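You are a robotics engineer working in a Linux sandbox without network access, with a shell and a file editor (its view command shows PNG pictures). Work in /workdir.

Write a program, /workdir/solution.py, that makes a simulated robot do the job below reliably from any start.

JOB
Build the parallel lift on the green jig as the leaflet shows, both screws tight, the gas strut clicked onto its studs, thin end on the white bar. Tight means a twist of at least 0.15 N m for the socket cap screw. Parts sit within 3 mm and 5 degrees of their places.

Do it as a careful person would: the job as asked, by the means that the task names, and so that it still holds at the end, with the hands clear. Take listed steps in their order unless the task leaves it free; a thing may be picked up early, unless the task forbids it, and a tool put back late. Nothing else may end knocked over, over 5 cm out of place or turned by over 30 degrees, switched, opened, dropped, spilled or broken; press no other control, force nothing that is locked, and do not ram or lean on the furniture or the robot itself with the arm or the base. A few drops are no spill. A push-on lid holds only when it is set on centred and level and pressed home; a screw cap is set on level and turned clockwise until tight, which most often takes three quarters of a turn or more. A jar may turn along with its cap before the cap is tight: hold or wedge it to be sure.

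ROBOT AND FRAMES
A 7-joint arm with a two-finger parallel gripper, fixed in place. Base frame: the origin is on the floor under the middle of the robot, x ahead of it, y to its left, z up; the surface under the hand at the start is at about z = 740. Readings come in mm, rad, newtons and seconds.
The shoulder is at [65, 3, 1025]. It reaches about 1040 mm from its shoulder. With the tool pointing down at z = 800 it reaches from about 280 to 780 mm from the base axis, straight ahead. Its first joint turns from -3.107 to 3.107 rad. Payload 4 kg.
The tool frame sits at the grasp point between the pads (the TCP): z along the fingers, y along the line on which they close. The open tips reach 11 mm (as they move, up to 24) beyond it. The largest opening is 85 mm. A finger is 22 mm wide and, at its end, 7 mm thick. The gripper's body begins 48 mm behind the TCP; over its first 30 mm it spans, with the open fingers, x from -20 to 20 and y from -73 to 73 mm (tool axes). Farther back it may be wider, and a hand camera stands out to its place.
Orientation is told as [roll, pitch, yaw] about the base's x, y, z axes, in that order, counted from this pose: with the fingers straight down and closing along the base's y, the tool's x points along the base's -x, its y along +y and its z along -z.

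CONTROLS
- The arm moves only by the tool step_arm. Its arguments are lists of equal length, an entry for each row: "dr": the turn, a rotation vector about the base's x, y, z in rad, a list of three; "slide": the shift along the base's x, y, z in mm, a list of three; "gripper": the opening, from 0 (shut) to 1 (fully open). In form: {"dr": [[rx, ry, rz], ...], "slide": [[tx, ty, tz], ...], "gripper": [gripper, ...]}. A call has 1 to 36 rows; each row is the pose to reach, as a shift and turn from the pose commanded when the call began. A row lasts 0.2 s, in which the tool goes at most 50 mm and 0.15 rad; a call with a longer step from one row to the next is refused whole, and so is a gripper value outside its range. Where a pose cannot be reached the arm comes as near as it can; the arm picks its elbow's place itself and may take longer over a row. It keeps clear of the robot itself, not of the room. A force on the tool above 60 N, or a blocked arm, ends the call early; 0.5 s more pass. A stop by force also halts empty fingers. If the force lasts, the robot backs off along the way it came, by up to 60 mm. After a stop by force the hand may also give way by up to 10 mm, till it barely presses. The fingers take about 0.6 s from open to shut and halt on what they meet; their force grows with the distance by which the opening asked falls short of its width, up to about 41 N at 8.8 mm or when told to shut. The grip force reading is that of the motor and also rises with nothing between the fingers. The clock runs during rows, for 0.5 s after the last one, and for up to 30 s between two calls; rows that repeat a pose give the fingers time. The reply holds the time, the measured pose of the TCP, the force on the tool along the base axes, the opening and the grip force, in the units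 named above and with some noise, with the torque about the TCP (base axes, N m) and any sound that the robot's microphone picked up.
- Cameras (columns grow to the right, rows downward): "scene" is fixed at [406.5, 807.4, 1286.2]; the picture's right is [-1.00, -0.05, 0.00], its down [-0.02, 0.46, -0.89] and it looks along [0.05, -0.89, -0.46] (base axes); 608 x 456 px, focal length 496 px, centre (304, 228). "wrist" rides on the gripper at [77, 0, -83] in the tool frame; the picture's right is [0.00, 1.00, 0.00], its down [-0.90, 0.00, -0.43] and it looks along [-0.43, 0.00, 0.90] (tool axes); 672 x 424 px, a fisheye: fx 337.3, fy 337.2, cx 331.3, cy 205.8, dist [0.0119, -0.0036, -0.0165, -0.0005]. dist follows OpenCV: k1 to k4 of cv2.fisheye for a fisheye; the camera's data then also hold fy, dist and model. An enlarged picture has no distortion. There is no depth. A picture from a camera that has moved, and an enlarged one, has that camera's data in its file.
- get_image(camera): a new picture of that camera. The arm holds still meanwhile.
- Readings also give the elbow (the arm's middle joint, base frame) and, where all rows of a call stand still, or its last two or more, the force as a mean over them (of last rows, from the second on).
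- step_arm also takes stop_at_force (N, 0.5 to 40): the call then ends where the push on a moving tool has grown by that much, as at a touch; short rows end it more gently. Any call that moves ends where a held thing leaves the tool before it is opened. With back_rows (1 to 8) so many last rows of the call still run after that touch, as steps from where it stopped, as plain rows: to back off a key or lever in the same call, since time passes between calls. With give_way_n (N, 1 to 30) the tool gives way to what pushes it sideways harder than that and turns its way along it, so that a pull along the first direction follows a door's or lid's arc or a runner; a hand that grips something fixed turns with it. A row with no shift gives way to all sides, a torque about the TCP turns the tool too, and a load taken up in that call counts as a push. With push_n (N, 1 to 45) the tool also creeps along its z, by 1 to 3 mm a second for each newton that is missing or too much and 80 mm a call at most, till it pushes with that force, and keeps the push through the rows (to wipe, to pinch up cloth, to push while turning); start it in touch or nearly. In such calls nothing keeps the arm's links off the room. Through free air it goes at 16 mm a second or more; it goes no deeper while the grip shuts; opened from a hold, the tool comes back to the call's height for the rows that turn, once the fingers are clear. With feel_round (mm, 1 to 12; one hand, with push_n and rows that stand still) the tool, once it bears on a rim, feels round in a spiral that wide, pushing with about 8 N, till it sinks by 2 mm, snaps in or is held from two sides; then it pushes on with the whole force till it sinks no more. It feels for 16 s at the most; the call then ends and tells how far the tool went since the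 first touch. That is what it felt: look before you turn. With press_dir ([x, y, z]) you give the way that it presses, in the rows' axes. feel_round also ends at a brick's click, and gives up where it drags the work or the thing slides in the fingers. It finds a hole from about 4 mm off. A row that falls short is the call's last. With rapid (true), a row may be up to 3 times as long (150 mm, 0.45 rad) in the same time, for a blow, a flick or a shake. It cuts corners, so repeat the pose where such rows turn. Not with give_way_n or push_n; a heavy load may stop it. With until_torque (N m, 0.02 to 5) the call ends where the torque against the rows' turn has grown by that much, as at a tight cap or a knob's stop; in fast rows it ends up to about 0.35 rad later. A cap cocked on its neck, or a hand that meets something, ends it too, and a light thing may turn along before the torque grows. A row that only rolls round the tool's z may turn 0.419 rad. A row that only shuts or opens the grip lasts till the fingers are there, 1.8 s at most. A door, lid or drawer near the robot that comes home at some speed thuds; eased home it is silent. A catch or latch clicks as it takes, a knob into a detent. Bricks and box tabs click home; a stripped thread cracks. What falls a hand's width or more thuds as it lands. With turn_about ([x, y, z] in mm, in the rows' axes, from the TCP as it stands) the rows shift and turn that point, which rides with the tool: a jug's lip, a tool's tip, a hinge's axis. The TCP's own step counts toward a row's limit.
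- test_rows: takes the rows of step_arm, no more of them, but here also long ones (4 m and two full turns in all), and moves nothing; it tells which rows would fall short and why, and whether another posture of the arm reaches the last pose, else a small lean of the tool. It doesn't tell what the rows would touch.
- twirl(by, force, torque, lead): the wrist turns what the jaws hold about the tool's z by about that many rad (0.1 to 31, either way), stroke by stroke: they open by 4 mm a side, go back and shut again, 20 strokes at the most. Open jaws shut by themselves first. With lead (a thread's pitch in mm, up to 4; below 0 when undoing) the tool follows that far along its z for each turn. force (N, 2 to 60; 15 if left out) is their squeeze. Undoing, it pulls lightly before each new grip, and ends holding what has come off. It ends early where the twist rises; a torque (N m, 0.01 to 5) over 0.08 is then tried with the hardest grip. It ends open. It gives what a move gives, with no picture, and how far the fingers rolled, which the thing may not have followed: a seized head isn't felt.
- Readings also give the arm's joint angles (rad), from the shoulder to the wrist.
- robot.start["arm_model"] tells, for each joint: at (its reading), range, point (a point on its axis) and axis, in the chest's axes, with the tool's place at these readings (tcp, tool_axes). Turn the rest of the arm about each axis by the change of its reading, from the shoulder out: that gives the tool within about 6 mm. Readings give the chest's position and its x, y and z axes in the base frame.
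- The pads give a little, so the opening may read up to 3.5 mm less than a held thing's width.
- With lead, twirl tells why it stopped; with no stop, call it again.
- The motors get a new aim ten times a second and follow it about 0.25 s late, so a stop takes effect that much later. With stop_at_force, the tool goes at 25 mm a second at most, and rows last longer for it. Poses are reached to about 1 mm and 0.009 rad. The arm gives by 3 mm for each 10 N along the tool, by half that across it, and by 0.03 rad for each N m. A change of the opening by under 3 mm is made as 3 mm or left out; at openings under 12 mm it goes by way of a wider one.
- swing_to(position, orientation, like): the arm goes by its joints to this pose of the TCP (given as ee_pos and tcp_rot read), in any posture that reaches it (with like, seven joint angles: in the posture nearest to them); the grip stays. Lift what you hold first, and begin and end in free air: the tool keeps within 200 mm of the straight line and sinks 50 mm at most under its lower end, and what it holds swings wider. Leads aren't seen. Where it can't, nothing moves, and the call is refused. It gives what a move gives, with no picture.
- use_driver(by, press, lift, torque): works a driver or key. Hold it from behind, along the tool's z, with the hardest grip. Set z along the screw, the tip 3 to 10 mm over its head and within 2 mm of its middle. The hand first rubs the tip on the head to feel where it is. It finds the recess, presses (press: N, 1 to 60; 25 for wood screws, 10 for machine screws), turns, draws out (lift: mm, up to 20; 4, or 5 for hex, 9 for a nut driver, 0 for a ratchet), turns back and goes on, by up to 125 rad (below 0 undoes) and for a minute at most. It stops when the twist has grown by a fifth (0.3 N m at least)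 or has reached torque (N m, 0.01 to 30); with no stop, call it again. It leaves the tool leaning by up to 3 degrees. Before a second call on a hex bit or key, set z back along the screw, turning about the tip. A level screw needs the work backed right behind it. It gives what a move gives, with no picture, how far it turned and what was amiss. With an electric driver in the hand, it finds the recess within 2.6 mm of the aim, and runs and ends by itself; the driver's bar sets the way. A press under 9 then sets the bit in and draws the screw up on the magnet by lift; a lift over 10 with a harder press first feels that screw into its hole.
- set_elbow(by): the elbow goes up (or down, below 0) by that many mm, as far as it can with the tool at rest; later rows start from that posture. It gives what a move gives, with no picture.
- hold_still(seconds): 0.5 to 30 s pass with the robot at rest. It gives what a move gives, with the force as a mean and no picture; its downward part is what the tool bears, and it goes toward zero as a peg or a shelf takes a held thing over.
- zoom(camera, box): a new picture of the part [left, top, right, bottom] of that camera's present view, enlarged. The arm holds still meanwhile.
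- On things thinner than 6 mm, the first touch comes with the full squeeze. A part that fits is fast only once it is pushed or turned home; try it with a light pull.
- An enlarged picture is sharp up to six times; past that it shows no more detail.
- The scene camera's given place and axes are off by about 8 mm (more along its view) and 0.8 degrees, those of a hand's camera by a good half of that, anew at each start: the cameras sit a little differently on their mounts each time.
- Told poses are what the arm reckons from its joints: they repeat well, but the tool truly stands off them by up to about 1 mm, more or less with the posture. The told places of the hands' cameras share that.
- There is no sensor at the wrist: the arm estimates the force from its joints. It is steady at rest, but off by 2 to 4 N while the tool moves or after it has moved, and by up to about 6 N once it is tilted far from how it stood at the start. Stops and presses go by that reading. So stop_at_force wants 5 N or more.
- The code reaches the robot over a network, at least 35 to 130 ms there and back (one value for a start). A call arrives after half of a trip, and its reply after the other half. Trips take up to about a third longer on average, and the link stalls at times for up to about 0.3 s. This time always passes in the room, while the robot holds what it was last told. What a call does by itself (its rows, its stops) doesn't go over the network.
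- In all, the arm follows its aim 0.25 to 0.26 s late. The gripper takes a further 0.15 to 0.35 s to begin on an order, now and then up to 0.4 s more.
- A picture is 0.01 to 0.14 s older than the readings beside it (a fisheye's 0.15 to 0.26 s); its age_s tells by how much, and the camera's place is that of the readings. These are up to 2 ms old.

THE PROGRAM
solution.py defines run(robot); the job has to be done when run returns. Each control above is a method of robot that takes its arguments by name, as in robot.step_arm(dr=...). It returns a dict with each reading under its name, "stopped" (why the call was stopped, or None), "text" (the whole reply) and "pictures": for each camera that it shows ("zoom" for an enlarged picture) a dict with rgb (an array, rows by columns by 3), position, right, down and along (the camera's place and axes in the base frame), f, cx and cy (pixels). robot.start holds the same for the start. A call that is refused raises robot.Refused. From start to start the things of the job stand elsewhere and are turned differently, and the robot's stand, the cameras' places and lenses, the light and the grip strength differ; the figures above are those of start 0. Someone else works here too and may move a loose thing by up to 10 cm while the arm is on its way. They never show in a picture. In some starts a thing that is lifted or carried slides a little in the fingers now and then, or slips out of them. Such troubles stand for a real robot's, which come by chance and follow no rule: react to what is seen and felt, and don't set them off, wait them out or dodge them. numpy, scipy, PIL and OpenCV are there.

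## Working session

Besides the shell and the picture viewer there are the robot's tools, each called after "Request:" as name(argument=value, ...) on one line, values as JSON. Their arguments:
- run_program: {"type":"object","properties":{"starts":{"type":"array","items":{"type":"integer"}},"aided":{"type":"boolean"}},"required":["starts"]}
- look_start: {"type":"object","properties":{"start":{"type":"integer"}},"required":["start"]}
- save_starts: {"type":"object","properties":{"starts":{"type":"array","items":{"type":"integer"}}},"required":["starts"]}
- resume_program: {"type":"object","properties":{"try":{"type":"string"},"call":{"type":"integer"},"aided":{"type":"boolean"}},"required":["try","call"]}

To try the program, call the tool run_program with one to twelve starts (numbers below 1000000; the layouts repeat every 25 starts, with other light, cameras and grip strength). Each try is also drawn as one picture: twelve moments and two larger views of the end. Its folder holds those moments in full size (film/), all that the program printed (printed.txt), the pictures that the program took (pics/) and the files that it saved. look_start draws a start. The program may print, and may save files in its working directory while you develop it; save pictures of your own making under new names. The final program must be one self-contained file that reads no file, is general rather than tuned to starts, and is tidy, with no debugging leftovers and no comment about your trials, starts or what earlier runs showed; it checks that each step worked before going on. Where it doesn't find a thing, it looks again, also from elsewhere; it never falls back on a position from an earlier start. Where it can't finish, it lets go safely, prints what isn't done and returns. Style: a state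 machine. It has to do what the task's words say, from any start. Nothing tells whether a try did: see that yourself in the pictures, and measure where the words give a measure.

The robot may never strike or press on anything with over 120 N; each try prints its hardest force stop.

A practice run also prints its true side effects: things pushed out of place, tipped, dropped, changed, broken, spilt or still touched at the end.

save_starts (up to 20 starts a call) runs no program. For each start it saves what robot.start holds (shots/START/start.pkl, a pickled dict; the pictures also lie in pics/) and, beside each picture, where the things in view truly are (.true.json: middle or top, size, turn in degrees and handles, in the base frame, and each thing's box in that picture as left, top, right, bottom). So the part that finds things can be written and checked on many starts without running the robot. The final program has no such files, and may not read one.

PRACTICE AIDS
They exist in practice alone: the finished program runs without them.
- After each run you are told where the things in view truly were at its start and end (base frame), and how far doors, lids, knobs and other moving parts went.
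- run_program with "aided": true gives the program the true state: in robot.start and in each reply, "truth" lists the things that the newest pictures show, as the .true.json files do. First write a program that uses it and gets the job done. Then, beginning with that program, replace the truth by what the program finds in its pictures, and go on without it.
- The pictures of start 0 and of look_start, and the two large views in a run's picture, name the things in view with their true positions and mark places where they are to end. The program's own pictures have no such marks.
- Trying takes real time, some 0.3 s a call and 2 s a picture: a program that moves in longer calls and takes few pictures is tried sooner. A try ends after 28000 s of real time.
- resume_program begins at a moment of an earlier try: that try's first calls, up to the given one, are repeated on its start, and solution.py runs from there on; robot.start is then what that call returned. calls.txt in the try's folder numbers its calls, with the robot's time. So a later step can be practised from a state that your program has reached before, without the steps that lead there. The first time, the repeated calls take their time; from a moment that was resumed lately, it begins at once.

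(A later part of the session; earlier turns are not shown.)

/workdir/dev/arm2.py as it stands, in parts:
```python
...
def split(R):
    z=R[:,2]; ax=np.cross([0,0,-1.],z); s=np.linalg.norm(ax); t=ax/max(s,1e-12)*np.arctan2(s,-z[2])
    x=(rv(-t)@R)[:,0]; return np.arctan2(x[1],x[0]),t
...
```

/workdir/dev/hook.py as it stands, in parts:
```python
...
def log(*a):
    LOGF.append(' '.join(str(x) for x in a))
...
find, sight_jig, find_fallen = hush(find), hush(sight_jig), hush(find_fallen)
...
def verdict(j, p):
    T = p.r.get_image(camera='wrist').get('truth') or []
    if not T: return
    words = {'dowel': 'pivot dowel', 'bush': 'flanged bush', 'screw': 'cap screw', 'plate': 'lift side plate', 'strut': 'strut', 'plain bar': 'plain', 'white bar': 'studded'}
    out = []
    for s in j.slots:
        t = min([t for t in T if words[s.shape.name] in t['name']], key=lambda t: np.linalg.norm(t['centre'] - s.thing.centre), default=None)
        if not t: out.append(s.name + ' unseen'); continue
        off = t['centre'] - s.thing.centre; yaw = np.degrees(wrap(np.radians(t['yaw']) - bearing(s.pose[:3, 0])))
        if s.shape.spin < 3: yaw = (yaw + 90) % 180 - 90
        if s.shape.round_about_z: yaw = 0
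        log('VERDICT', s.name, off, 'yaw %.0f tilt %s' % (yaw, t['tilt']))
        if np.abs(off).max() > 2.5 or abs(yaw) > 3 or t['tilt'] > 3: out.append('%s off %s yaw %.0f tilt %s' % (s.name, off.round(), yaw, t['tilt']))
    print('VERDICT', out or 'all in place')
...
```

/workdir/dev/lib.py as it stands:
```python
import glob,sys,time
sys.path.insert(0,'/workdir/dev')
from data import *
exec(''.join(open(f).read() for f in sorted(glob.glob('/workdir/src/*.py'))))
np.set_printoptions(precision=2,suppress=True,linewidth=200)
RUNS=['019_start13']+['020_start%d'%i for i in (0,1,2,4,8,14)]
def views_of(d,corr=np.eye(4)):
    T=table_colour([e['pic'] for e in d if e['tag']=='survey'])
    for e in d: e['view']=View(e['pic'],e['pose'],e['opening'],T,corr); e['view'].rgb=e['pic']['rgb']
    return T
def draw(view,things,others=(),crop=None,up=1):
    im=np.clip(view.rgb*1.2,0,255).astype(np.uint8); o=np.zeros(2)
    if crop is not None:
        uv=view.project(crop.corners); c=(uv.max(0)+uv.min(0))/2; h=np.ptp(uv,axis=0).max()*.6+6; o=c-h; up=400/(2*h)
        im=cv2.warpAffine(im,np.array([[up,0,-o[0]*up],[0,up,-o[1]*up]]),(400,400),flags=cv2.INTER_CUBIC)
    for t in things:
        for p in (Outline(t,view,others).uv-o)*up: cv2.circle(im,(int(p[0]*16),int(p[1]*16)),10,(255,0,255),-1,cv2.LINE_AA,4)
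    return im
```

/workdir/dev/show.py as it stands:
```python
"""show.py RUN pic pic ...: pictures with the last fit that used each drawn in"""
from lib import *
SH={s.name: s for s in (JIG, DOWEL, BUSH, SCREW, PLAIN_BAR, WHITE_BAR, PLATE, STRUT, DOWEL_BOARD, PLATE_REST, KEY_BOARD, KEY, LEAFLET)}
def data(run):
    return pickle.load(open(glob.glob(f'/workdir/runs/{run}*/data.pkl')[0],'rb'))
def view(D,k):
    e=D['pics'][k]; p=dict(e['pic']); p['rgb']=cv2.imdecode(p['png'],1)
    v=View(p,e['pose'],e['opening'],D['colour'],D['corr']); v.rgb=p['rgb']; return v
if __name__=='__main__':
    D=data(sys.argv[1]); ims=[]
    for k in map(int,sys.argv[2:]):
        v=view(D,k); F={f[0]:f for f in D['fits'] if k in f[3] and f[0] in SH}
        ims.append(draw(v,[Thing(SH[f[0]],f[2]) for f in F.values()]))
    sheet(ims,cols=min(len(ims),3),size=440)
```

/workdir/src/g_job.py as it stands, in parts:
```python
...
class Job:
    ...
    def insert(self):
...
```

```bash
cd /workdir; sed -i "s/if s.shape.spin < 3: yaw = (yaw + 90) % 180 - 90/if s.shape.spin < 3: yaw = (yaw + 90 * (s.shape is not PLATE)) % 180 - 90/" dev/hook.py; for r in 53 61 63 27 65; do echo "#### $r"; grep -n "^== \|^!!\|FORCED\|SLIDE [1-9]" runs/038_start$r/log.txt | awk '/!!/{print prev; print} /FORCED|SLIDE|check_stud/{print} {prev=$0}' | cut -c1-150; done
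```

```text
#### 53
193:== insert dowel 2 after call 109
197:!! insert Trouble('the arm did not get where it was sent (stopped in row 8: the held thing left the tool; the commanded pose is now the measured o
660:   FORCED REVERSED
726:== check_stud white bar after call 390
917:== check_stud white bar after call 481
936:== take bush 1 after call 489
941:!! take Trouble('the bush has been moved')
1222:== aim bush 3 after call 647
1226:!! aim Trouble('the arm did not get where it was sent (stopped in row 15: the held thing left the tool; the commanded pose is now the measured on
1661:      SLIDE 4.5
1787:== aim screw 1 after call 940
1791:!! aim Trouble('the arm did not get where it was sent (stopped in row 5: the held thing left the tool; the commanded pose is now the measured one
#### 61
449:== aim plain bar after call 263
453:!! aim Trouble('the arm did not get where it was sent (stopped in row 5: the held thing left the tool; the commanded pose is now the measured one)
612:   FORCED REVERSED
615:== take white bar after call 336
620:!! take Trouble('the white bar has been moved')
758:== check_stud white bar after call 401
#### 63
353:== aim dowel 4 after call 202
357:!! aim Trouble('the arm did not get where it was sent (stopped in row 6: the held thing left the tool; the commanded pose is now the measured one)
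731:== check_stud white bar after call 387
745:== inspect bush 1 after call 393
749:!! inspect Trouble('the bush is not where it was seen')
#### 27
103:      SLIDE 13.5
255:== aim dowel 3 after call 147
259:!! aim Trouble('the arm did not get where it was sent (stopped in row 17: the held thing left the tool; the commanded pose is now the measured one
464:== aim dowel 4 after call 254
468:!! aim Trouble('the arm did not get where it was sent (stopped in row 30: the held thing left the tool; the commanded pose is now the measured one
806:   FORCED REVERSED
818:== aim white bar after call 442
822:!! aim Trouble('the arm did not get where it was sent (stopped in row 3: the held thing left the tool; the commanded pose is now the measured one)
967:== check_stud white bar after call 509
#### 65
530:   FORCED REVERSED
602:== check_stud white bar after call 333
697:== check_stud white bar after call 377
1395:== tighten screw 2 after call 766
1418:!! tighten Trouble('the screw 2 is not home (3.9 mm off its height)')
1488:== inspect screw 2 after call 822
1501:!! inspect Trouble('the screw is not where it was seen')
1566:== take screw 2 after call 855
1571:!! take Trouble('the screw has been moved')
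```

```bash
cd /workdir; sed -n 1345,1418p runs/038_start65/log.txt | grep -v " zoom" | cut -c1-210; sed -n 1418,1680p runs/038_start65/log.txt | grep "^==\|^!!\|screw\|PUSHED" | cut -c1-190 | head -70
```

```text
      fit r7.0 f- screw [ 832.9  -306.02  745.22] yaw 157.9 sc 0.69 sh 0.20 wk 0.00 share 1.00 moved [ 0.17 -0.79  0.  ] turn 2.0 pics [83]
      fit r3.0 f- leaflet [876.56 -50.12 867.89] yaw 12.3 sc 0.00 sh 0.00 wk 0.00 share 0.00 moved [0. 0. 0.] turn 0.0 pics [83]
   move screw [ 832.9  -306.03  745.22] final cost 0.6+0.2+2.3 open 27 27 from [814.49  -0.38 767.47  -0.01  -0.    -0.5 ] to [500.24  -0.21 821.1    2.18  -0.76  -0.53]
== take screw 2 after call 744
   #745 step_arm n8  pos [ 817.3 -298.8  796.4] F [ 2.1  1.  -0.1] w 26.8 j2 0.05  
      fit r3.0 f4 screw [ 832.71 -306.08  745.36] yaw 156.7 sc 0.73 sh 0.17 wk 0.00 share 1.00 moved [-0.19 -0.05  0.14] turn 1.2 pics [83, 84]
      fit r0.5 f- screw [ 832.62 -306.04  745.36] yaw 156.7 sc 0.70 sh 0.17 wk 0.00 share 1.00 moved [-0.09  0.04  0.  ] turn 0.0 pics [84]
   #747 step_arm n5  pos [ 817.5 -300.1  782.5] F [2.  1.5 0.8] w 26.8 j2 0.06  
   #748 step_arm n8 {'stop_at_force': 8.0} pos [ 817.5 -299.4  768. ] F [1.2 2.  1.1] w 26.8 j2 0.06  
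   #749 step_arm n2  pos [ 817.5 -299.4  768.1] F [1.1 1.9 1.2] w 12.8 j2 0.06  
   #750 step_arm n1  pos [ 816.6 -299.1  783.2] F [ 1.4  2.6 -1. ] w 12.8 j2 0.06  
      HELD socket cap screw at [833.0, -306.0, 760.0] in tool [ 0.8  -0.03  1.05] yaw 35.0 tilt 81 belief tilt 81
== aim screw 2 after call 750
   #751 step_arm n32  pos [539.2 -80.3 906.5] F [ 1.6  1.2 -0.9] w 12.8 j2 0.38  
      HELD socket cap screw at [547.0, -102.0, 886.0] in tool [-1.48 -1.13  2.93] yaw 126.0 tilt 9 belief tilt 0
      fit r4.0 f2 plate [ 555.27 -123.69  789.16] yaw 0.0 sc 0.24 sh 0.41 wk 0.00 share 0.47 moved [-1.25  0.21  0.  ] turn 0.0 pics [85]
      fit r1.8 f2 mark [ 555.32 -123.46  792.86] yaw 0.0 sc 0.00 sh 0.75 wk 0.00 share 1.00 moved [0.05 0.23 0.  ] turn 0.0 pics [85]
      SLIDE 0.0
== insert screw 2 after call 753
   #754 step_arm n8  pos [ 547.4 -105.5  831.3] F [2.1 1.8 0.9] w 12.8 j2 0.43  
      HELD socket cap screw at [556.0, -127.0, 811.0] in tool [-1.53 -0.4   2.89] yaw 126.0 tilt 9 belief tilt 0
   #755 step_arm n4  pos [ 548.4 -105.9  831.3] F [2.1 2.2 0.4] w 12.8 j2 0.43  
      HELD socket cap screw at [557.0, -127.0, 811.0] in tool [-1.31 -0.18  2.6 ] yaw 126.0 tilt 9 belief tilt 0
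   #756 step_arm n1  pos [ 547.5 -105.5  829.2] F [1.8 2.1 0.3] w 12.8 j2 0.43  
      HELD socket cap screw at [556.0, -127.0, 808.0] in tool [-0.79 -0.5   3.4 ] yaw 126.0 tilt 9 belief tilt 0
   #757 step_arm n1  pos [ 548.5 -105.6  828.2] F [1.1 2.2 4.9] w 12.8 j2 0.43  
      HELD socket cap screw at [557.0, -127.0, 808.0] in tool [-1.47 -0.35  2.72] yaw 126.0 tilt 9 belief tilt 0
   #758 step_arm n1  pos [ 548.3 -105.5  828.1] F [1.4 2.1 8.2] w 12.8 j2 0.43  
      HELD socket cap screw at [557.0, -127.0, 808.0] in tool [-1.5  -0.24  2.79] yaw 126.0 tilt 9 belief tilt 1
   #759 step_arm n1  pos [ 548.4 -105.7  828.3] F [1.3 3.3 3.5] w 12.8 j2 0.43  
      HELD socket cap screw at [557.0, -127.0, 808.0] in tool [-1.45 -0.24  2.75] yaw 126.0 tilt 9 belief tilt 0
   #760 step_arm n2 {'push_n': 7, 'feel_round': 4, 'press_dir': [0, 0, -1]} pos [ 543.5 -103.7  818.3] F [ 2.5  2.9 -1.1] w 11.2 j2 0.43 stopped in row 2: it sank and bears again, or is held from two sides; the
      TEXT 0]] | stops so far: 2, the hardest at 60 N | stopped in row 2: it sank and bears again, or is held from two sides; the commanded pose is now the measured one
      HELD socket cap screw at [556.0, -133.0, 805.0] in tool [-12.19   0.4    5.67] yaw 156.0 tilt 52 belief tilt 0
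   #761 step_arm n1  pos [ 543.4 -103.6  822. ] F [ 2.4  3.  -1.5] w 11.2 j2 0.43  
      HELD socket cap screw at [556.0, -133.0, 809.0] in tool [-12.5    0.49   5.59] yaw 156.0 tilt 52 belief tilt 0
   #762 step_arm n1  pos [ 543.8 -103.6  820.6] F [ 2.   2.9 -1.1] w 11.2 j2 0.43  
      HELD socket cap screw at [556.0, -133.0, 808.0] in tool [-12.73   0.06   5.23] yaw 156.0 tilt 52 belief tilt 0
   #763 step_arm n1  pos [ 543.8 -103.6  820.7] F [ 2.   3.  -1.1] w 11.2 j2 0.43  
      HELD socket cap screw at [556.0, -133.0, 808.0] in tool [-12.65   0.05   5.29] yaw 156.0 tilt 52 belief tilt 0
   #764 step_arm n2  pos [ 543.8 -103.6  820.7] F [ 1.9  2.9 -1. ] w 27.5 j2 0.43  
      HELD socket cap screw at [560.0, -133.0, 798.0] in tool [-5.56  3.77 12.49] yaw -166.0 tilt 84 belief tilt 0
   #765 step_arm n2  pos [ 543.2 -103.2  840.7] F [ 2.2  2.5 -0.7] w 27.5 j2 0.41  
== choose screw 2 after call 765
   #766 set_elbow n0 {'by': 200} pos [ 543.4 -103.2  840.6] F [ 1.8  1.5 -0.5] w 27.5 j2 0.32  
   move screw [ 832.71 -306.08  745.36] final cost 0.6+0.2+2.3 open 27 27 from [814.49  -0.38 767.47  -0.01  -0.    -0.5 ] to [499.47  -0.21 821.1    2.18  -0.76  -0.53]
== tighten screw 2 after call 766
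   #767 step_arm n29  pos [ 556.8 -124.6  840.7] F [1.5 0.4 0.6] w 27.5 j2 0.06  
   #768 step_arm n4  pos [ 556.8 -124.7  840.9] F [1.5 0.3 0.7] w 27.5 j2 0.06  
   #769 step_arm n4  pos [ 556.  -124.3  839.9] F [1.4 0.4 0.7] w 27.5 j2 0.07  
   #770 step_arm n4  pos [ 555.8 -124.2  841.1] F [1.7 0.3 0.4] w 27.5 j2 0.06  
   #771 step_arm n4  pos [ 556.7 -124.7  840. ] F [1.2 0.7 0.6] w 27.5 j2 0.07  
   #772 step_arm n8 {'stop_at_force': 8.0} pos [ 556.6 -123.9  827.1] F [0.1 1.9 1.3] w 27.5 j2 0.07  
   #773 twirl n0 {'by': 25, 'force': 15, 'torque': 0.25, 'lead': 1.25} pos [ 557.3 -123.3  829.6] F [0.1 1.1 1.3] w 0.0 j2 0.09 the grip shut on nothing 
      TEXT 0]] | stops so far: 2, the hardest at 60 N | fingers rolled: 0.017 | strokes: 1 | stopped: the grip shut on nothing
   #774 step_arm n2  pos [ 557.3 -123.3  829.6] F [0.1 1.2 1.3] w 25.9 j2 0.09  
   #775 step_arm n1  pos [ 557.6 -123.2  844.5] F [0.5 1.3 0.9] w 25.9 j2 0.09  
   #776 step_arm n5  pos [ 556.4 -124.1  840.8] F [0.5 1.1 1.3] w 25.9 j2 0.07  
   #777 step_arm n5  pos [ 556.4 -123.9  839.9] F [0.1 1.5 1.6] w 0.0 j2 0.06  
   #778 step_arm n1  pos [ 556.  -124.9  837.8] F [0.9 1.7 2.4] w 0.0 j2 0.06  
   #779 step_arm n1  pos [ 556.2 -125.   834.6] F [1.  1.1 2.6] w 0.0 j2 0.06  
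   #780 step_arm n1  pos [ 555.9 -124.9  832.5] F [0.9 1.  2.7] w 0.0 j2 0.06  
   #781 step_arm n1  pos [ 555.9 -125.2  830.2] F [1.4 1.2 1.9] w 0.0 j2 0.06  
   #782 step_arm n1  pos [ 556.5 -124.9  829.4] F [0.3 1.4 5.5] w 0.0 j2 0.06  
   #783 step_arm n1  pos [ 556.6 -124.6  829.3] F [0.4 1.3 8.9] w 0.0 j2 0.06  
   #784 step_arm n1  pos [ 556.5 -124.4  829.2] F [ 0.8  1.  11.9] w 0.0 j2 0.06  
   #785 step_arm n1  pos [ 556.7 -124.4  829.5] F [0.8 0.8 3.7] w 0.0 j2 0.06  
   #786 step_arm n1  pos [ 555.6 -124.1  841.7] F [2.5 1.2 0.7] w 0.0 j2 0.06  
   PUSHED proud 3.94
!! tighten Trouble('the screw 2 is not home (3.9 mm off its height)')
!! tighten Trouble('the screw 2 is not home (3.9 mm off its height)')
== recover screw 2 after call 786
== survey screw 2 after call 786
== find_parts screw 2 after call 806
       screw [632.24 124.39 787.26] yaw 0.0 sc 1.00 sh 0.00 wk 1.42 share 0.00
       screw [ 556.42 -124.27  787.26] yaw 0.0 sc 1.00 sh 0.00 wk 1.42 share 0.00
== choose screw 2 after call 806
   move screw [ 832.71 -306.08  745.36] final cost 0.6+0.2+2.3 open 27 27 from [814.49  -0.38 767.47  -0.01  -0.    -0.5 ] to [499.47  -0.21 821.1    2.18  -0.76  -0.53]
== tighten screw 2 after call 806
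   PUSHED proud 3.74
== choose screw 2 after call 822
   move screw [ 556.42 -124.27  791.  ] stage cost 0.1+0.0+-0.1 open 0 0 from [516.53  -0.24 829.43   0.24   0.02  -0.08] to [510.15  -0.19 829.43   0.19   0.01  -0.08]
== inspect screw 2 after call 822
      fit r7.0 f- screw [ 556.92 -126.53  791.  ] yaw 0.0 sc 0.60 sh 0.24 wk 1.42 share 1.00 moved [ 0.5  -2.26  0.  ] turn 0.0 pics [97]
      fit r7.0 f5 screw [ 556.06 -125.19  788.78] yaw 0.1 sc 0.63 sh 0.17 wk 1.31 share 1.00 moved [-0.87  1.34 -2.22] turn 6.5 pics [97, 98, 99]
      fit r2.3 f5 screw [ 556.24 -125.16  788.61] yaw 0.2 sc 0.67 sh 0.16 wk 1.33 share 1.00 moved [ 0.18  0.03 -0.17] turn 1.6 pics [97, 98, 99]
      fit r7.0 f5 screw [ 556.8  -128.47  792.28] yaw -115.8 sc 0.54 sh 0.17 wk 0.43 share 0.36 moved [-0.12 -3.14  1.28] turn 24.6 pics [97, 98, 99]
      fit r2.3 f5 screw [ 556.59 -128.15  792.09] yaw -119.2 sc 0.51 sh 0.17 wk 0.41 share 0.36 moved [-0.21  0.32 -0.2 ] turn 1.8 pics [97, 98, 99]
      fit r2.0 f- screw [ 556.24 -125.16  745.19] yaw -13.0 sc 0.00 sh 0.00 wk 0.00 share 0.00 moved [0. 0. 0.] turn 0.0 pics [97, 98, 99]
!! inspect Trouble('the screw is not where it was seen')
   move screw [ 556.42 -124.27  791.  ] stage cost 0.1+0.0+-0.1 open 0 0 from [516.53  -0.24 829.43   0.24   0.02  -0.08] to [510.15  -0.19 829.43   0.19   0.01  -0.08]
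== recover screw 2 after call 828
== survey screw 2 after call 829
== find_parts screw 2 after call 849
       screw [632.24 124.39 787.26] yaw 0.0 sc 1.00 sh 0.00 wk 1.42 share 0.00
       screw [ 558.93 -126.41  791.72] yaw 1.8 sc 0.65 sh 0.52 wk 1.08 share 1.00
== choose screw 2 after call 849
   move screw [ 558.93 -126.41  791.72] stage cost 1.6+0.9+4.6 open 27 27 from [521.27  -0.26 822.47  -0.38   0.06   0.11] to [724.36  -0.31 766.15  -0.66  -0.72  -0.63]
== inspect screw 2 after call 849
      fit r7.0 f- screw [ 559.19 -125.23  791.72] yaw 1.8 sc 0.40 sh 0.13 wk 1.08 share 0.62 moved [0.26 1.18 0.  ] turn 0.0 pics [110]
      fit r7.0 f5 screw [ 561.49 -125.36  789.55] yaw -2.3 sc 0.55 sh 0.18 wk 1.00 share 0.57 moved [ 2.3  -0.13 -2.17] turn 12.6 pics [110, 111, 112]
      fit r2.3 f5 screw [ 561.13 -125.66  789.41] yaw -1.5 sc 0.55 sh 0.19 wk 1.04 share 0.58 moved [-0.36 -0.3  -0.14] turn 2.9 pics [110, 111, 112]
      fit r7.0 f5 screw [ 557.68 -130.58  794.85] yaw -91.7 sc 0.53 sh 0.25 wk 0.47 share 0.47 moved [ 0.89 -5.35  3.62] turn 26.8 pics [110, 111, 112]
      fit r2.3 f6 screw [ 557.54 -130.65  794.9 ] yaw -93.5 sc 0.53 sh 0.25 wk 0.48 share 0.48 moved [-0.14 -0.07  0.05] turn 1.3 pics [110, 111, 112]
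      fit r2.0 f- screw [ 557.27 -130.59  753.26] yaw -93.9 sc 0.00 sh 0.11 wk 0.00 share 0.06 moved [-0.27  0.06  0.  ] turn 0.0 pics [110, 111, 112]
   move screw [ 557.54 -130.65  794.9 ] stage cost 0.6+0.6+4.6 open 21.6 21.6 from [513.22  -0.24 823.1    1.82   0.01   0.04] to [446.3   -0.52 765.83  -2.1    0.69  -0.4 ]
== take screw 2 after call 855
      fit r3.0 f4 screw [ 557.56 -130.65  794.88] yaw -93.4 sc 0.48 sh 0.20 wk 0.48 share 0.48 moved [ 0.02  0.   -0.02] turn 0.1 pics [110, 111, 112, 113]
      fit r0.5 f- screw [ 559.18 -130.56  794.88] yaw -96.9 sc 0.40 sh 0.12 wk 0.48 share 0.47 moved [1.63 0.09 0.  ] turn 3.5 pics [113]
!! take Trouble('the screw has been moved')
== recover screw 2 after call 857
== survey screw 2 after call 858
== find_parts screw 2 after call 878
       screw [632.24 124.39 787.26] yaw 0.0 sc 1.00 sh 0.00 wk 1.42 share 0.00
       screw [ 557.91 -133.8   798.4 ] yaw 100.1 sc 0.69 sh 0.52 wk 0.00 share 1.00
== choose screw 2 after call 878
   move screw [ 557.91 -133.8   798.4 ] final cost 0.3+2.3+2.5 open 27 27 from [509.78  -0.24 820.32  -1.16  -0.23  -0.1 ] to [501.83  -0.28 818.11  -2.08   1.02  -0.57]
== inspect screw 2 after call 878
      fit r7.0 f- screw [ 558.13 -134.39  798.4 ] yaw 98.8 sc 0.88 sh 0.34 wk 0.00 share 1.00 moved [ 0.22 -0.59  0.  ] turn 1.3 pics [124]
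      fit r7.0 f5 screw [ 558.08 -134.29  797.74] yaw 98.6 sc 0.77 sh 0.31 wk 0.01 share 1.00 moved [-0.03  0.1  -0.65] turn 0.7 pics [124, 125, 126]
      fit r2.3 f5 screw [ 558.08 -134.29  797.74] yaw 98.6 sc 0.77 sh 0.31 wk 0.01 share 1.00 moved [0. 0. 0.] turn 0.0 pics [124, 125, 126]
      fit r7.0 f5 screw [ 558.08 -134.3   797.75] yaw 98.7 sc 0.77 sh 0.31 wk 0.01 share 1.00 moved [-0.03 -1.11 -0.4 ] turn 2.8 pics [124, 125, 126]
      fit r2.3 f5 screw [ 558.08 -134.3   797.75] yaw 98.7 sc 0.77 sh 0.31 wk 0.01 share 1.00 moved [0. 0. 0.] turn 0.0 pics [124, 125, 126]
      fit r7.0 f5 screw [ 557.03 -137.85  805.98] yaw -60.6 sc 0.34 sh 0.13 wk 0.48 share 1.00 moved [-2.28  1.34 -0.21] turn 27.9 pics [124, 125, 126]
      fit r2.3 f6 screw [ 557.48 -137.06  804.52] yaw -73.9 sc 0.40 sh 0.14 wk 0.53 share 1.00 moved [ 0.45  0.79 -1.46] turn 8.3 pics [124, 125, 126]
      fit r2.0 f- screw [ 558.15 -133.39  745.22] yaw 96.3 sc 0.00 sh 0.16 wk 0.00 share 0.04 moved [0.07 0.9  0.  ] turn 2.3 pics [124, 125, 126]
   move screw [ 558.08 -134.29  797.74] stage cost 1.5+1.0+3.7 open 27 27 from [511.52  -0.24 820.7   -1.18   0.    -0.  ] to [454.21  -0.49 768.17   1.01   0.    -0.  ]
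== take screw 2 after call 884
      fit r3.0 f4 screw [ 558.07 -134.28  797.74] yaw 98.5 sc 0.73 sh 0.28 wk 0.00 share 1.00 moved [-0.01  0.01 -0.  ] turn 0.1 pics [124, 125, 126, 127]
      fit r0.5 f- screw [ 558.03 -134.72  797.74] yaw 97.4 sc 0.55 sh 0.21 wk 0.00 share 1.00 moved [-0.03 -0.44  0.  ] turn 1.1 pics [127]
      HELD socket cap screw at [559.0, -135.0, 814.0] in tool [ 0.46 -0.38 -0.23] yaw -178.0 tilt 84 belief tilt 82
== lay_down screw 2 after call 890
      HELD socket cap screw at [470.0, -208.0, 758.0] in tool [ 0.4  -0.15 -1.1 ] yaw -66.0 tilt 84 belief tilt 81
      HELD socket cap screw at [470.0, -209.0, 749.0] in tool [-0.12  0.61 -0.49] yaw -67.0 tilt 84 belief tilt 81
      HELD socket cap screw at [471.0, -209.0, 748.0] in tool [ 0.25  0.36 -0.99] yaw -67.0 tilt 84 belief tilt 81
      HELD socket cap screw at [471.0, -209.0, 746.0] in tool [ 0.39  0.33 -1.09] yaw -67.0 tilt 84 belief tilt 81
      HELD socket cap screw at [471.0, -209.0, 746.0] in tool [ 0.39  0.33 -1.09] yaw -67.0 tilt 84 belief tilt 81
      HELD socket cap screw at [471.0, -209.0, 746.0] in tool [ 0.39  0.33 -1.09] yaw -67.0 tilt 84 belief tilt 81
      HELD socket cap screw at [471.0, -209.0, 746.0] in tool [ 0.36  0.33 -1.08] yaw -67.0 tilt 84 belief tilt 81
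      HELD socket cap screw at [471.0, -209.0, 746.0] in tool [ 0.32  0.26 -1.06] yaw -66.0 tilt 84 belief tilt 81
```

```bash
cd /workdir; grep -n "^       screw" runs/038_start65/log.txt | head -2; sed -n 1335,1346p runs/038_start65/log.txt | cut -c1-200; cd dev; python show.py 038_start65 83 84 85 86 97 110
```

```text
75:       screw [ 832.74 -305.23  745.22] yaw 156.0 sc 0.76 sh 0.47 wk 0.00 share 1.00
76:       screw [ 483.58 -220.74  745.22] yaw -101.4 sc 0.60 sh 0.38 wk 0.00 share 1.00
   #738 step_arm n1  pos [632.3 124.1 825.7] F [-0.4  1.6  2.6] w 0.0 j2 -0.06  
   #739 step_arm n1  pos [632.3 124.1 825.7] F [-1.5  1.3  6. ] w 0.0 j2 -0.06  
   #740 step_arm n1  pos [632.2 124.1 825.6] F [-1.5  0.8 10. ] w 0.0 j2 -0.06  
   #741 step_arm n1  pos [632.3 124.1 825.7] F [0.4 1.7 1.6] w 0.0 j2 -0.06  
   #742 step_arm n1  pos [631.8 124.1 838. ] F [0.4 1.6 0.9] w 0.0 j2 -0.06  
   PUSHED proud 0.34
== choose screw 1 after call 742
   move screw [ 832.74 -305.23  745.22] final cost 0.6+0.5+2.3 open 22.0 27 from [814.06  -0.38 767.47  -0.04  -0.02  -0.5 ] to [500.24  -0.21 821.1    2.18  -0.76  -0.53]
== inspect screw 2 after call 742
   #743 step_arm n18  pos [ 810.9 -295.6  836. ] F [1.9 2.3 1.3] w 22.0 j2 0.08  
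   #744 zoom pic83
      fit r7.0 f- screw [ 832.9  -306.02  745.22] yaw 157.9 sc 0.69 sh 0.20 wk 0.00 share 1.00 moved [ 0.17 -0.79  0.  ] turn 2.0 pics [83]
```

View /tmp/a.png

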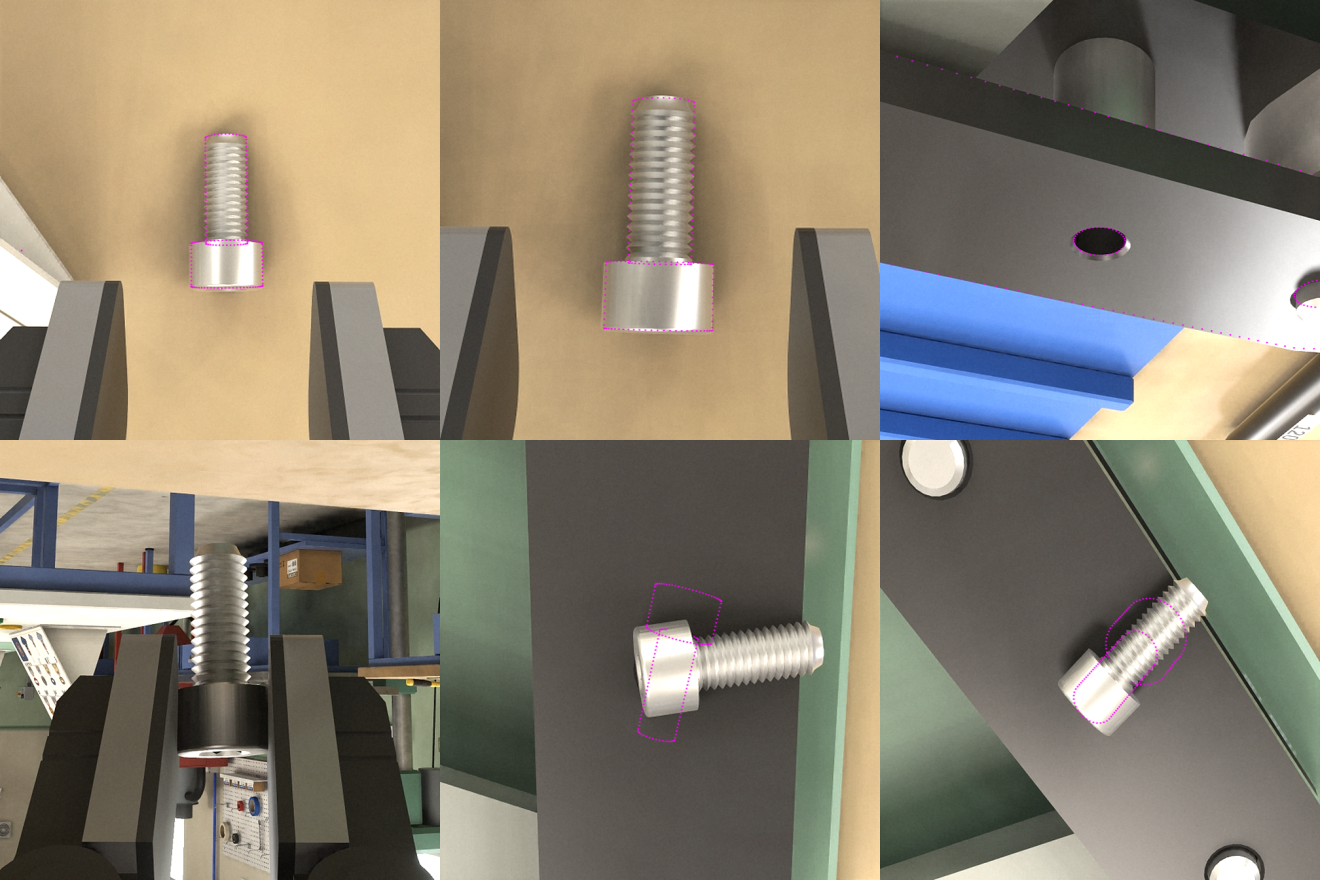

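```bash
cd /workdir; cat > dev/t35.py <<'EOF'
import glob,re,sys,numpy as np
from collections import Counter
N=Counter()
for f in sorted(glob.glob('/workdir/runs/0[23]*/log.txt')):
    run=f.split('/')[-2]
    if int(run[:3])<28: continue
    L=open(f).read().split('\n'); state=''; prev=None; held=''
    for i,l in enumerate(L):
        if l.startswith('== '):
            state=l
            if l.startswith('== insert'): N[l.split()[2]]+=1
        m=re.search(r'pos \[(.*?)\].* w ([-0-9.]+)',l)
        if 'feel_round' in l and m:
            p=np.array(m[1].split(),float); h=[x for x in L[i+1:i+4] if 'HELD' in x]
            nxt=next((x for x in L[i+1:] if x.startswith('!!') or 'PUSHED' in x or x.startswith('== centre') or x.startswith('== check')),'')
            print(run,' '.join(state.split()[2:4]),'moved',(p-prev[0]).round(1),'w',prev[1],m[2],'|',held[held.find('in tool')+8:].replace('belief tilt','b'),'->',h and h[0][h[0].find('tilt'):][:8],'|',l.split('row')[-1][3:22],'|',nxt.strip()[:40])
        if m: prev=np.array(m[1].split(),float),m[2]
        if 'HELD' in l: held=l
print(N)
EOF
python dev/t35.py
```

```text
028_start2 screw 1 moved [ -3.5   4.3 -11.4] w 11.7 11.7 | [-0.97  0.45  2.9 ] yaw 110.0 tilt 2 -> [] |  it sank and bears  | PUSHED proud 0.50
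030_start7 dowel 2 moved [-1.6 -1.1 -3.5] w 9.5 9.5 | [-0.18 -0.21  6.07] yaw -123.0 tilt 5 b 1 -> tilt 5 b | #126 step_arm n2 {' | PUSHED proud -0.31
037_start39 strut after moved [-0.5  1.4 -4.6] w 17.5 17.5 | [-1.67 -0.03  3.16] yaw -90.0 tilt 2 b 0 -> tilt 0 b |  it sank and bears  | PUSHED proud -0.19
038_start53 screw 2 moved [-5.9  1.  -9.2] w 12.8 12.8 | [-1.19  0.06  1.09] yaw -173.0 tilt 1 b 0 -> tilt 14  | #1029 step_arm n2 { | PUSHED proud 0.62
038_start63 plate 2 moved [  1.    1.1 -11.4] w 42.2 42.2 | [-0.8  -0.45 -1.1 ] yaw 90.0 tilt 1 b 0 -> tilt 0 b |  it sank and bears  | PUSHED proud 0.64
038_start65 screw 2 moved [ -4.9   2.  -10. ] w 12.8 11.2 | [-1.45 -0.24  2.75] yaw 126.0 tilt 9 b 0 -> tilt 52  |  it sank and bears  | PUSHED proud 3.94
Counter({'dowel': 193, 'bush': 171, 'plate': 73, 'screw': 69, 'plain': 46, 'white': 45, 'strut': 30})
```

```bash
cd /workdir; cat > dev/t36.py <<'EOF'
import glob,re,sys,numpy as np,pickle
sys.path.insert(0,'/workdir/dev')
for f in sorted(glob.glob('/workdir/runs/03*/log.txt')):
    run=f.split('/')[-2]
    L=open(f).read().split('\n'); mv=''
    fin={}
    for i,l in enumerate(L):
        if l.startswith('   move'): mv=l
        if l.startswith('== insert screw'):
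            blk=[]
            for x in L[i+1:]:
                if x.startswith('=='): break
                blk.append(x)
            H=[x for x in blk if 'HELD' in x]
            if len(H)<4: continue
            at=lambda x: np.array(re.search(r'at \[(.*?)\]',x)[1].split(','),float)
            tl=lambda x: re.search(r'tilt (\d+)',x)[1]
            to=np.array(re.search(r'to \[(.*?)\]',mv)[1].split(),float); fr=np.array(re.search(r'from \[(.*?)\]',mv)[1].split(),float)
            # camera side: heading vs lean direction
            lean=np.r_[to[4:],0]; z=np.cross(lean/np.linalg.norm(lean),[0,0,-1]); up=z@[np.cos(to[3]),np.sin(to[3]),0]
            F=max(float(re.search(r'F \[(.*?)\]',x)[1].split()[2]) for x in blk if ' F [' in x)
            a=at(H[2]); b=at(H[-1])
            print(run,l.split()[3],'lean %.2f'%(np.linalg.norm(lean)*np.sign(up)),'cost',mv.split('cost')[1].split()[0],'tilt',tl(H[2]),'intool',H[2][H[2].find('in tool')+8:H[2].find('yaw')],'end tilt',tl(H[-1]),'z',b[2],'F %.0f'%F,'FEEL' if any('feel_round' in x for x in blk) else '')
EOF
python dev/t36.py
```

```text
030_start11 1 lean -1.17 cost 0.3+0.3+2.5 tilt 1 intool [ 0.15 -0.32  0.15]  end tilt 0 z 795.0 F -0 
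030_start11 2 lean 1.17 cost 0.6+0.4+2.0 tilt 1 intool [ 0.39  0.18 -0.68]  end tilt 0 z 795.0 F 3 
030_start12 1 lean -1.17 cost 0.3+0.4+2.5 tilt 1 intool [-0.39  0.42  0.43]  end tilt 0 z 795.0 F 2 
030_start12 2 lean -0.92 cost 0.6+0.3+2.3 tilt 2 intool [-0.79  1.29  2.05]  end tilt 0 z 795.0 F 6 
030_start6 1 lean 1.17 cost 0.6+0.5+2.0 tilt 1 intool [-0.55  0.37 -0.85]  end tilt 0 z 795.0 F 2 
030_start6 2 lean -1.17 cost 0.3+1.4+2.5 tilt 2 intool [ 0.32 -0.67  0.36]  end tilt 0 z 795.0 F 9 
030_start7 1 lean -1.17 cost 0.3+0.5+2.5 tilt 1 intool [ 0.13  0.48 -0.46]  end tilt 0 z 795.0 F 4 
030_start7 2 lean 1.17 cost 0.6+0.5+2.0 tilt 1 intool [-0.37  0.88  0.45]  end tilt 0 z 795.0 F -1 
033_start15 1 lean -0.92 cost 0.6+0.3+2.3 tilt 2 intool [-0.11  0.81  0.85]  end tilt 0 z 795.0 F 2 
033_start15 2 lean -1.17 cost 0.3+0.5+2.5 tilt 1 intool [-0.83  0.4   0.76]  end tilt 0 z 795.0 F 2 
033_start16 1 lean 1.17 cost 0.6+0.5+2.0 tilt 2 intool [-0.61 -0.35 -0.36]  end tilt 0 z 795.0 F 0 
033_start16 2 lean -1.17 cost 0.3+1.0+2.5 tilt 1 intool [ 0.78  0.92 -0.44]  end tilt 0 z 795.0 F 1 
033_start17 1 lean -1.17 cost 0.3+0.2+2.5 tilt 1 intool [ 0.36 -0.47  1.13]  end tilt 0 z 795.0 F 2 
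033_start17 2 lean 1.17 cost 0.6+0.5+2.8 tilt 1 intool [-2.05 -0.54  2.06]  end tilt 0 z 795.0 F 2 
033_start18 1 lean -1.17 cost 0.3+0.3+2.5 tilt 1 intool [-0.23 -0.21 -0.22]  end tilt 0 z 795.0 F -1 
033_start18 2 lean 1.17 cost 0.6+0.5+2.0 tilt 1 intool [-0.12 -0.35 -0.73]  end tilt 0 z 795.0 F -0 
034_start5 1 lean -1.17 cost 0.3+0.1+2.5 tilt 1 intool [0.47 0.28 0.53]  end tilt 0 z 795.0 F 4 
035_start31 1 lean 1.17 cost 0.6+0.5+2.0 tilt 5 intool [ 0.66 -0.03 -0.62]  end tilt 103 z 758.0 F 5 
035_start33 1 lean -1.17 cost 0.3+0.4+2.5 tilt 1 intool [-0.16  1.1   0.76]  end tilt 0 z 795.0 F 2 
035_start41 1 lean -1.17 cost 0.3+0.1+2.5 tilt 1 intool [-0.59 -0.81 -1.34]  end tilt 0 z 795.0 F -0 
036_start28 1 lean -1.17 cost 0.3+0.1+2.6 tilt 1 intool [ 0.2  -0.26  0.35]  end tilt 0 z 795.0 F 2 
036_start28 2 lean -1.18 cost 0.3+0.7+2.4 tilt 1 intool [ 0.3  -0.12  0.05]  end tilt 0 z 795.0 F 2 
036_start31 1 lean 1.17 cost 0.6+0.5+2.0 tilt 1 intool [-0.31 -0.36 -1.37]  end tilt 0 z 795.0 F 5 
036_start31 2 lean -1.17 cost 0.3+1.6+2.5 tilt 2 intool [0.5  0.98 1.15]  end tilt 0 z 795.0 F 1 
036_start33 1 lean -1.17 cost 0.3+1.8+2.5 tilt 1 intool [-0.84 -0.07  0.57]  end tilt 0 z 795.0 F 2 
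036_start33 2 lean 1.17 cost 0.6+0.4+2.0 tilt 1 intool [-0.94  0.46 -0.12]  end tilt 0 z 795.0 F 2 
036_start37 1 lean -1.17 cost 0.3+0.4+2.5 tilt 1 intool [ 0.56 -0.01  0.76]  end tilt 0 z 795.0 F 0 
036_start37 2 lean -1.17 cost 0.3+0.4+2.5 tilt 1 intool [0.62 0.   1.53]  end tilt 0 z 795.0 F -2 
036_start41 1 lean 1.17 cost 0.6+0.5+2.0 tilt 1 intool [-0.79  0.25 -0.32]  end tilt 0 z 795.0 F 0 
036_start41 2 lean -1.17 cost 0.3+0.5+2.5 tilt 1 intool [-0.01  1.12 -0.45]  end tilt 0 z 795.0 F 1 
037_start25 1 lean 1.17 cost 0.6+0.4+2.2 tilt 1 intool [-1.03  0.03 -0.26]  end tilt 0 z 795.0 F 4 
037_start25 2 lean -1.17 cost 0.3+0.5+2.5 tilt 1 intool [ 0.17  0.71 -0.11]  end tilt 0 z 795.0 F 4 
037_start34 1 lean -1.17 cost 0.3+0.5+2.5 tilt 1 intool [-0.89 -0.59  1.24]  end tilt 0 z 795.0 F -1 
037_start34 2 lean -1.17 cost 0.3+0.9+2.5 tilt 1 intool [-1.55  0.3   1.81]  end tilt 0 z 795.0 F -2 
037_start35 1 lean 1.18 cost 0.6+0.5+2.2 tilt 1 intool [-1.11 -0.46  1.5 ]  end tilt 0 z 795.0 F 1 
037_start35 2 lean -1.17 cost 0.3+2.6+2.4 tilt 1 intool [0.86 0.08 0.58]  end tilt 0 z 795.0 F -0 
037_start38 1 lean 1.17 cost 0.6+0.5+2.7 tilt 1 intool [-0.16  0.06  0.98]  end tilt 0 z 795.0 F 1 
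037_start38 2 lean 0.67 cost 1.6+1.4+2.1 tilt 2 intool [ 0.06 -0.55  0.77]  end tilt 0 z 795.0 F 1 
037_start39 1 lean 1.17 cost 0.6+0.5+2.0 tilt 6 intool [ 0.85  0.55 -0.36]  end tilt 0 z 795.0 F 1 
037_start39 2 lean -1.17 cost 0.3+2.0+2.5 tilt 1 intool [0.41 0.23 2.76]  end tilt 0 z 795.0 F 7 
037_start44 1 lean -1.17 cost 0.3+1.0+2.6 tilt 1 intool [-1.98  0.36  0.93]  end tilt 0 z 795.0 F 0 
037_start44 2 lean -1.17 cost 0.3+0.3+2.5 tilt 1 intool [-4.3   0.88 -1.73]  end tilt 0 z 795.0 F 0 
038_start27 1 lean -0.92 cost 0.6+0.4+2.3 tilt 1 intool [-0.53  0.06  2.18]  end tilt 0 z 795.0 F 4 
038_start27 2 lean -1.17 cost 0.3+0.4+2.5 tilt 1 intool [-0.22 -0.05  0.72]  end tilt 0 z 795.0 F 4 
038_start42 1 lean -1.17 cost 0.3+0.2+2.5 tilt 1 intool [-0.24  0.27  1.17]  end tilt 0 z 795.0 F 4 
038_start42 2 lean 1.17 cost 0.6+0.5+2.8 tilt 1 intool [-0.71 -0.19  0.88]  end tilt 0 z 795.0 F 2 
038_start53 1 lean -0.92 cost 0.6+0.3+2.4 tilt 1 intool [-0.06 -0.02 -0.17]  end tilt 0 z 795.0 F 5 
038_start53 2 lean -1.18 cost 0.3+0.6+2.4 tilt 1 intool [-0.54  0.18  0.83]  end tilt 18 z 795.0 F 11 FEEL
038_start61 1 lean -1.17 cost 0.3+0.3+2.5 tilt 1 intool [0.27 0.35 0.17]  end tilt 0 z 795.0 F 3 
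038_start61 2 lean 1.17 cost 0.6+0.4+2.0 tilt 2 intool [ 0.24 -0.63  0.5 ]  end tilt 0 z 795.0 F 5 
038_start63 1 lean 1.17 cost 0.6+0.5+2.7 tilt 1 intool [-1.18  0.22  0.85]  end tilt 0 z 795.0 F 5 
038_start63 2 lean 0.67 cost 1.6+1.5+2.1 tilt 1 intool [-0.86  0.33  0.25]  end tilt 0 z 795.0 F 2 
038_start65 1 lean -1.17 cost 0.3+0.5+2.5 tilt 1 intool [-0.14 -0.2   1.64]  end tilt 0 z 795.0 F 1 
038_start65 2 lean -0.93 cost 0.6+0.2+2.3 tilt 9 intool [-0.79 -0.5   3.4 ]  end tilt 84 z 798.0 F 8 FEEL
038_start65 2 lean -1.17 cost 0.3+0.4+2.5 tilt 1 intool [ 0.64  0.22 -0.18]  end tilt 0 z 795.0 F 3 
```

```bash
cd /workdir; awk '/^== aim screw 2/{on=1} on&&/^== tighten/{exit} on' runs/038_start53/log.txt | grep -v " zoom" | cut -c1-175; grep "VERDICT screw\|VERDICT plate" runs/038_start53/log.txt; awk '/^== aim screw 1/{on=1} on&&/^== tighten/{exit} on' runs/035_start31/log.txt | grep -v " zoom" | cut -c1-175 | tail -32
```

```text
== aim screw 2 after call 1019
   #1020 step_arm n32  pos [ 539.  -203.5  890.7] F [-3.5 -3.5  1.5] w 12.8 j2 -0.81  
      HELD socket cap screw at [558.0, -195.0, 874.0] in tool [-0.66  0.5   1.26] yaw -173.0 tilt 1 belief tilt 0
      fit r4.0 f2 plate [ 606.24 -174.86  789.18] yaw -0.0 sc 0.26 sh 0.35 wk 0.00 share 0.76 moved [-1.06  0.3   0.  ] turn 0.0 pics [176]
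      fit r1.8 f2 mark [ 606.3  -175.05  792.88] yaw -0.0 sc 0.00 sh 0.50 wk 0.00 share 1.00 moved [ 0.06 -0.18  0.  ] turn 0.0 pics [176]
      SLIDE 0.0
== insert screw 2 after call 1022
   #1023 step_arm n9  pos [ 589.2 -182.   828.4] F [-4.7 -6.1  1.7] w 12.8 j2 -0.77  
      HELD socket cap screw at [608.0, -174.0, 812.0] in tool [-0.74  0.28  0.78] yaw -173.0 tilt 1 belief tilt 0
   #1024 step_arm n1  pos [ 589.1 -182.1  826. ] F [-4.9 -6.7  1.9] w 12.8 j2 -0.77  
      HELD socket cap screw at [608.0, -174.0, 810.0] in tool [-1.16  0.33  0.75] yaw -173.0 tilt 1 belief tilt 0
   #1025 step_arm n1  pos [ 589.2 -181.9  823.6] F [-4.1 -5.5  2.5] w 12.8 j2 -0.77  
      HELD socket cap screw at [608.0, -174.0, 807.0] in tool [-0.54  0.18  0.83] yaw -173.0 tilt 1 belief tilt 0
   #1026 step_arm n1  pos [ 588.9 -182.   823.2] F [-5.4 -5.7  6.1] w 12.8 j2 -0.76  
      HELD socket cap screw at [608.0, -174.0, 807.0] in tool [-0.93  0.17  0.93] yaw -173.0 tilt 1 belief tilt 1
   #1027 step_arm n1  pos [ 588.5 -182.3  822.8] F [-7.4 -5.8 10.9] w 12.8 j2 -0.76  
      HELD socket cap screw at [607.0, -174.0, 807.0] in tool [-1.01  0.67  0.34] yaw -173.0 tilt 1 belief tilt 1
   #1028 step_arm n1  pos [ 588.7 -182.   822.1] F [-3.7 -4.9  0.1] w 12.8 j2 -0.76  
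      HELD socket cap screw at [608.0, -174.0, 806.0] in tool [-1.19  0.06  1.09] yaw -173.0 tilt 1 belief tilt 0
   #1029 step_arm n2 {'push_n': 7, 'feel_round': 4, 'press_dir': [0, 0, -1]} pos [ 582.8 -181.   812.9] F [ -5.5 -12.9   7.2] w 12.8 j2 -0.68  
      TEXT 2, -0.0001, 1.0]]
      HELD socket cap screw at [604.0, -174.0, 798.0] in tool [-2.49 -0.32  1.87] yaw 177.0 tilt 14 belief tilt 1
   #1030 step_arm n1  pos [ 583.  -181.1  813. ] F [ -4.7 -12.2   2.2] w 12.8 j2 -0.69  
      HELD socket cap screw at [604.0, -174.0, 798.0] in tool [-2.47 -0.23  1.79] yaw 177.0 tilt 14 belief tilt 1
   #1031 step_arm n1  pos [ 582.9 -181.   812.9] F [ -2.7 -12.6   3. ] w 12.8 j2 -0.68  
      HELD socket cap screw at [604.0, -174.0, 798.0] in tool [-2.5  -0.27  1.8 ] yaw 177.0 tilt 14 belief tilt 1
   #1032 step_arm n1  pos [ 583.  -181.1  813. ] F [ -4.8 -12.2   2.2] w 12.8 j2 -0.68  
      HELD socket cap screw at [604.0, -174.0, 798.0] in tool [-2.47 -0.21  1.79] yaw 177.0 tilt 14 belief tilt 1
   #1033 step_arm n2  pos [ 583.  -181.1  813. ] F [-2.8 -7.5  1. ] w 26.8 j2 -0.68  
      HELD socket cap screw at [604.0, -176.0, 795.0] in tool [ 0.56 -2.09  2.32] yaw 169.0 tilt 18 belief tilt 1
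   #1034 step_arm n2  pos [ 583.2 -177.2  833.5] F [-3.4 -4.9  0.2] w 26.8 j2 -0.71  
== choose screw 2 after call 1034
   #1035 set_elbow n0 {'by': 200} pos [ 583.3 -177.1  833.2] F [-3.8 -3.3  0.7] w 26.8 j2 -0.04  
   move screw [ 424.3  -340.99  745.82] final cost 0.3+0.6+2.4 open 27 27 from [486.23  -0.76 767.16   0.35   0.09  -0.24] to [559.61  -0.33 818.13  -2.42   0.78  -0.88]
VERDICT plate 1 [-0.74  0.3   0.82] yaw -90 tilt 0
VERDICT plate 2 [-0.3   1.16  0.82] yaw -90 tilt 0
VERDICT screw 1 [-0.55  0.51  0.72] yaw 0 tilt 0
VERDICT screw 2 [-0.41  1.06  0.72] yaw 0 tilt 0
== aim screw 1 after call 688
   #689 step_arm n23  pos [651.3  37.8 842.2] F [5.9 1.6 4.9] w 12.8 j2 0.86  
      HELD socket cap screw at [651.0, 18.0, 826.0] in tool [ 0.54  0.35 -0.14] yaw 105.0 tilt 5 belief tilt 0
      fit r4.0 f2 plate [682.22 -24.47 789.85] yaw 0.1 sc 0.65 sh 0.48 wk 0.00 share 0.27 moved [-0.67  1.47  0.  ] turn 0.0 pics [85]
      fit r1.8 f2 mark [682.19 -24.25 793.55] yaw 0.1 sc 0.00 sh 0.54 wk 0.00 share 0.75 moved [-0.03  0.22  0.  ] turn 0.0 pics [85]
      SLIDE 0.0
== insert screw 1 after call 691
   #692 step_arm n8  pos [682.2  -5.5 828.6] F [5.5 1.8 4.2] w 12.8 j2 0.86  
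      HELD socket cap screw at [682.0, -25.0, 813.0] in tool [ 0.98  0.18 -0.65] yaw 105.0 tilt 5 belief tilt 0
   #693 step_arm n1  pos [682.3  -4.6 826.4] F [5.7 1.5 3.7] w 12.8 j2 0.86  
      HELD socket cap screw at [682.0, -24.0, 810.0] in tool [ 0.2   0.27 -0.43] yaw 105.0 tilt 5 belief tilt 0
   #694 step_arm n1  pos [682.   -4.6 823.9] F [5.8 1.1 3.6] w 12.8 j2 0.86  
      HELD socket cap screw at [682.0, -24.0, 808.0] in tool [ 0.66 -0.03 -0.62] yaw 105.0 tilt 5 belief tilt 0
   #695 step_arm n1  pos [682.   -4.6 821.3] F [5.4 1.3 4.2] w 12.8 j2 0.86  
      HELD socket cap screw at [682.0, -24.0, 805.0] in tool [ 0.29 -0.03 -0.47] yaw 105.0 tilt 5 belief tilt 0
   #696 step_arm n1  pos [682.   -4.8 818.8] F [5.2 2.  5. ] w 12.8 j2 0.86  
      HELD socket cap screw at [682.0, -24.0, 803.0] in tool [ 0.68 -0.03 -0.85] yaw 105.0 tilt 5 belief tilt 0
   #697 step_arm n1  pos [682.   -4.6 817.8] F [5.8 1.9 5.3] w 12.8 j2 0.86  
      HELD socket cap screw at [682.0, -24.0, 801.0] in tool [-0.17 -0.01 -0.28] yaw 105.0 tilt 5 belief tilt 0
   #698 step_arm n1  pos [682.   -4.6 817.9] F [5.7 1.9 5.3] w 12.8 j2 0.86  
      HELD socket cap screw at [682.0, -24.0, 802.0] in tool [ 0.66 -0.02 -0.62] yaw 105.0 tilt 5 belief tilt 0
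   #699 step_arm n2  pos [682.   -4.6 817.8] F [5.1 2.1 5.4] w 26.8 j2 0.86  thud
      HELD socket cap screw at [726.0, -242.0, 758.0] in tool [ 44.14 -43.93 217.47] yaw -22.0 tilt 103 belief tilt 0
   #700 step_arm n2  pos [681.9  -4.8 838.5] F [5.3 1.7 3.2] w 26.8 j2 0.87  
== choose screw 1 after call 700
   #701 set_elbow n0 {'by': 200} pos [681.9  -4.8 838.5] F [6.1 1.9 3.8] w 26.8 j2 0.39  
   move screw [ 491.21 -311.36  744.53] final cost 0.6+0.5+2.0 open 27 27 from [540.53  -0.65 767.83  -0.9    0.2    0.16] to [622.32  -0.01 818.8   -1.56  -1.17  -0.01]
```

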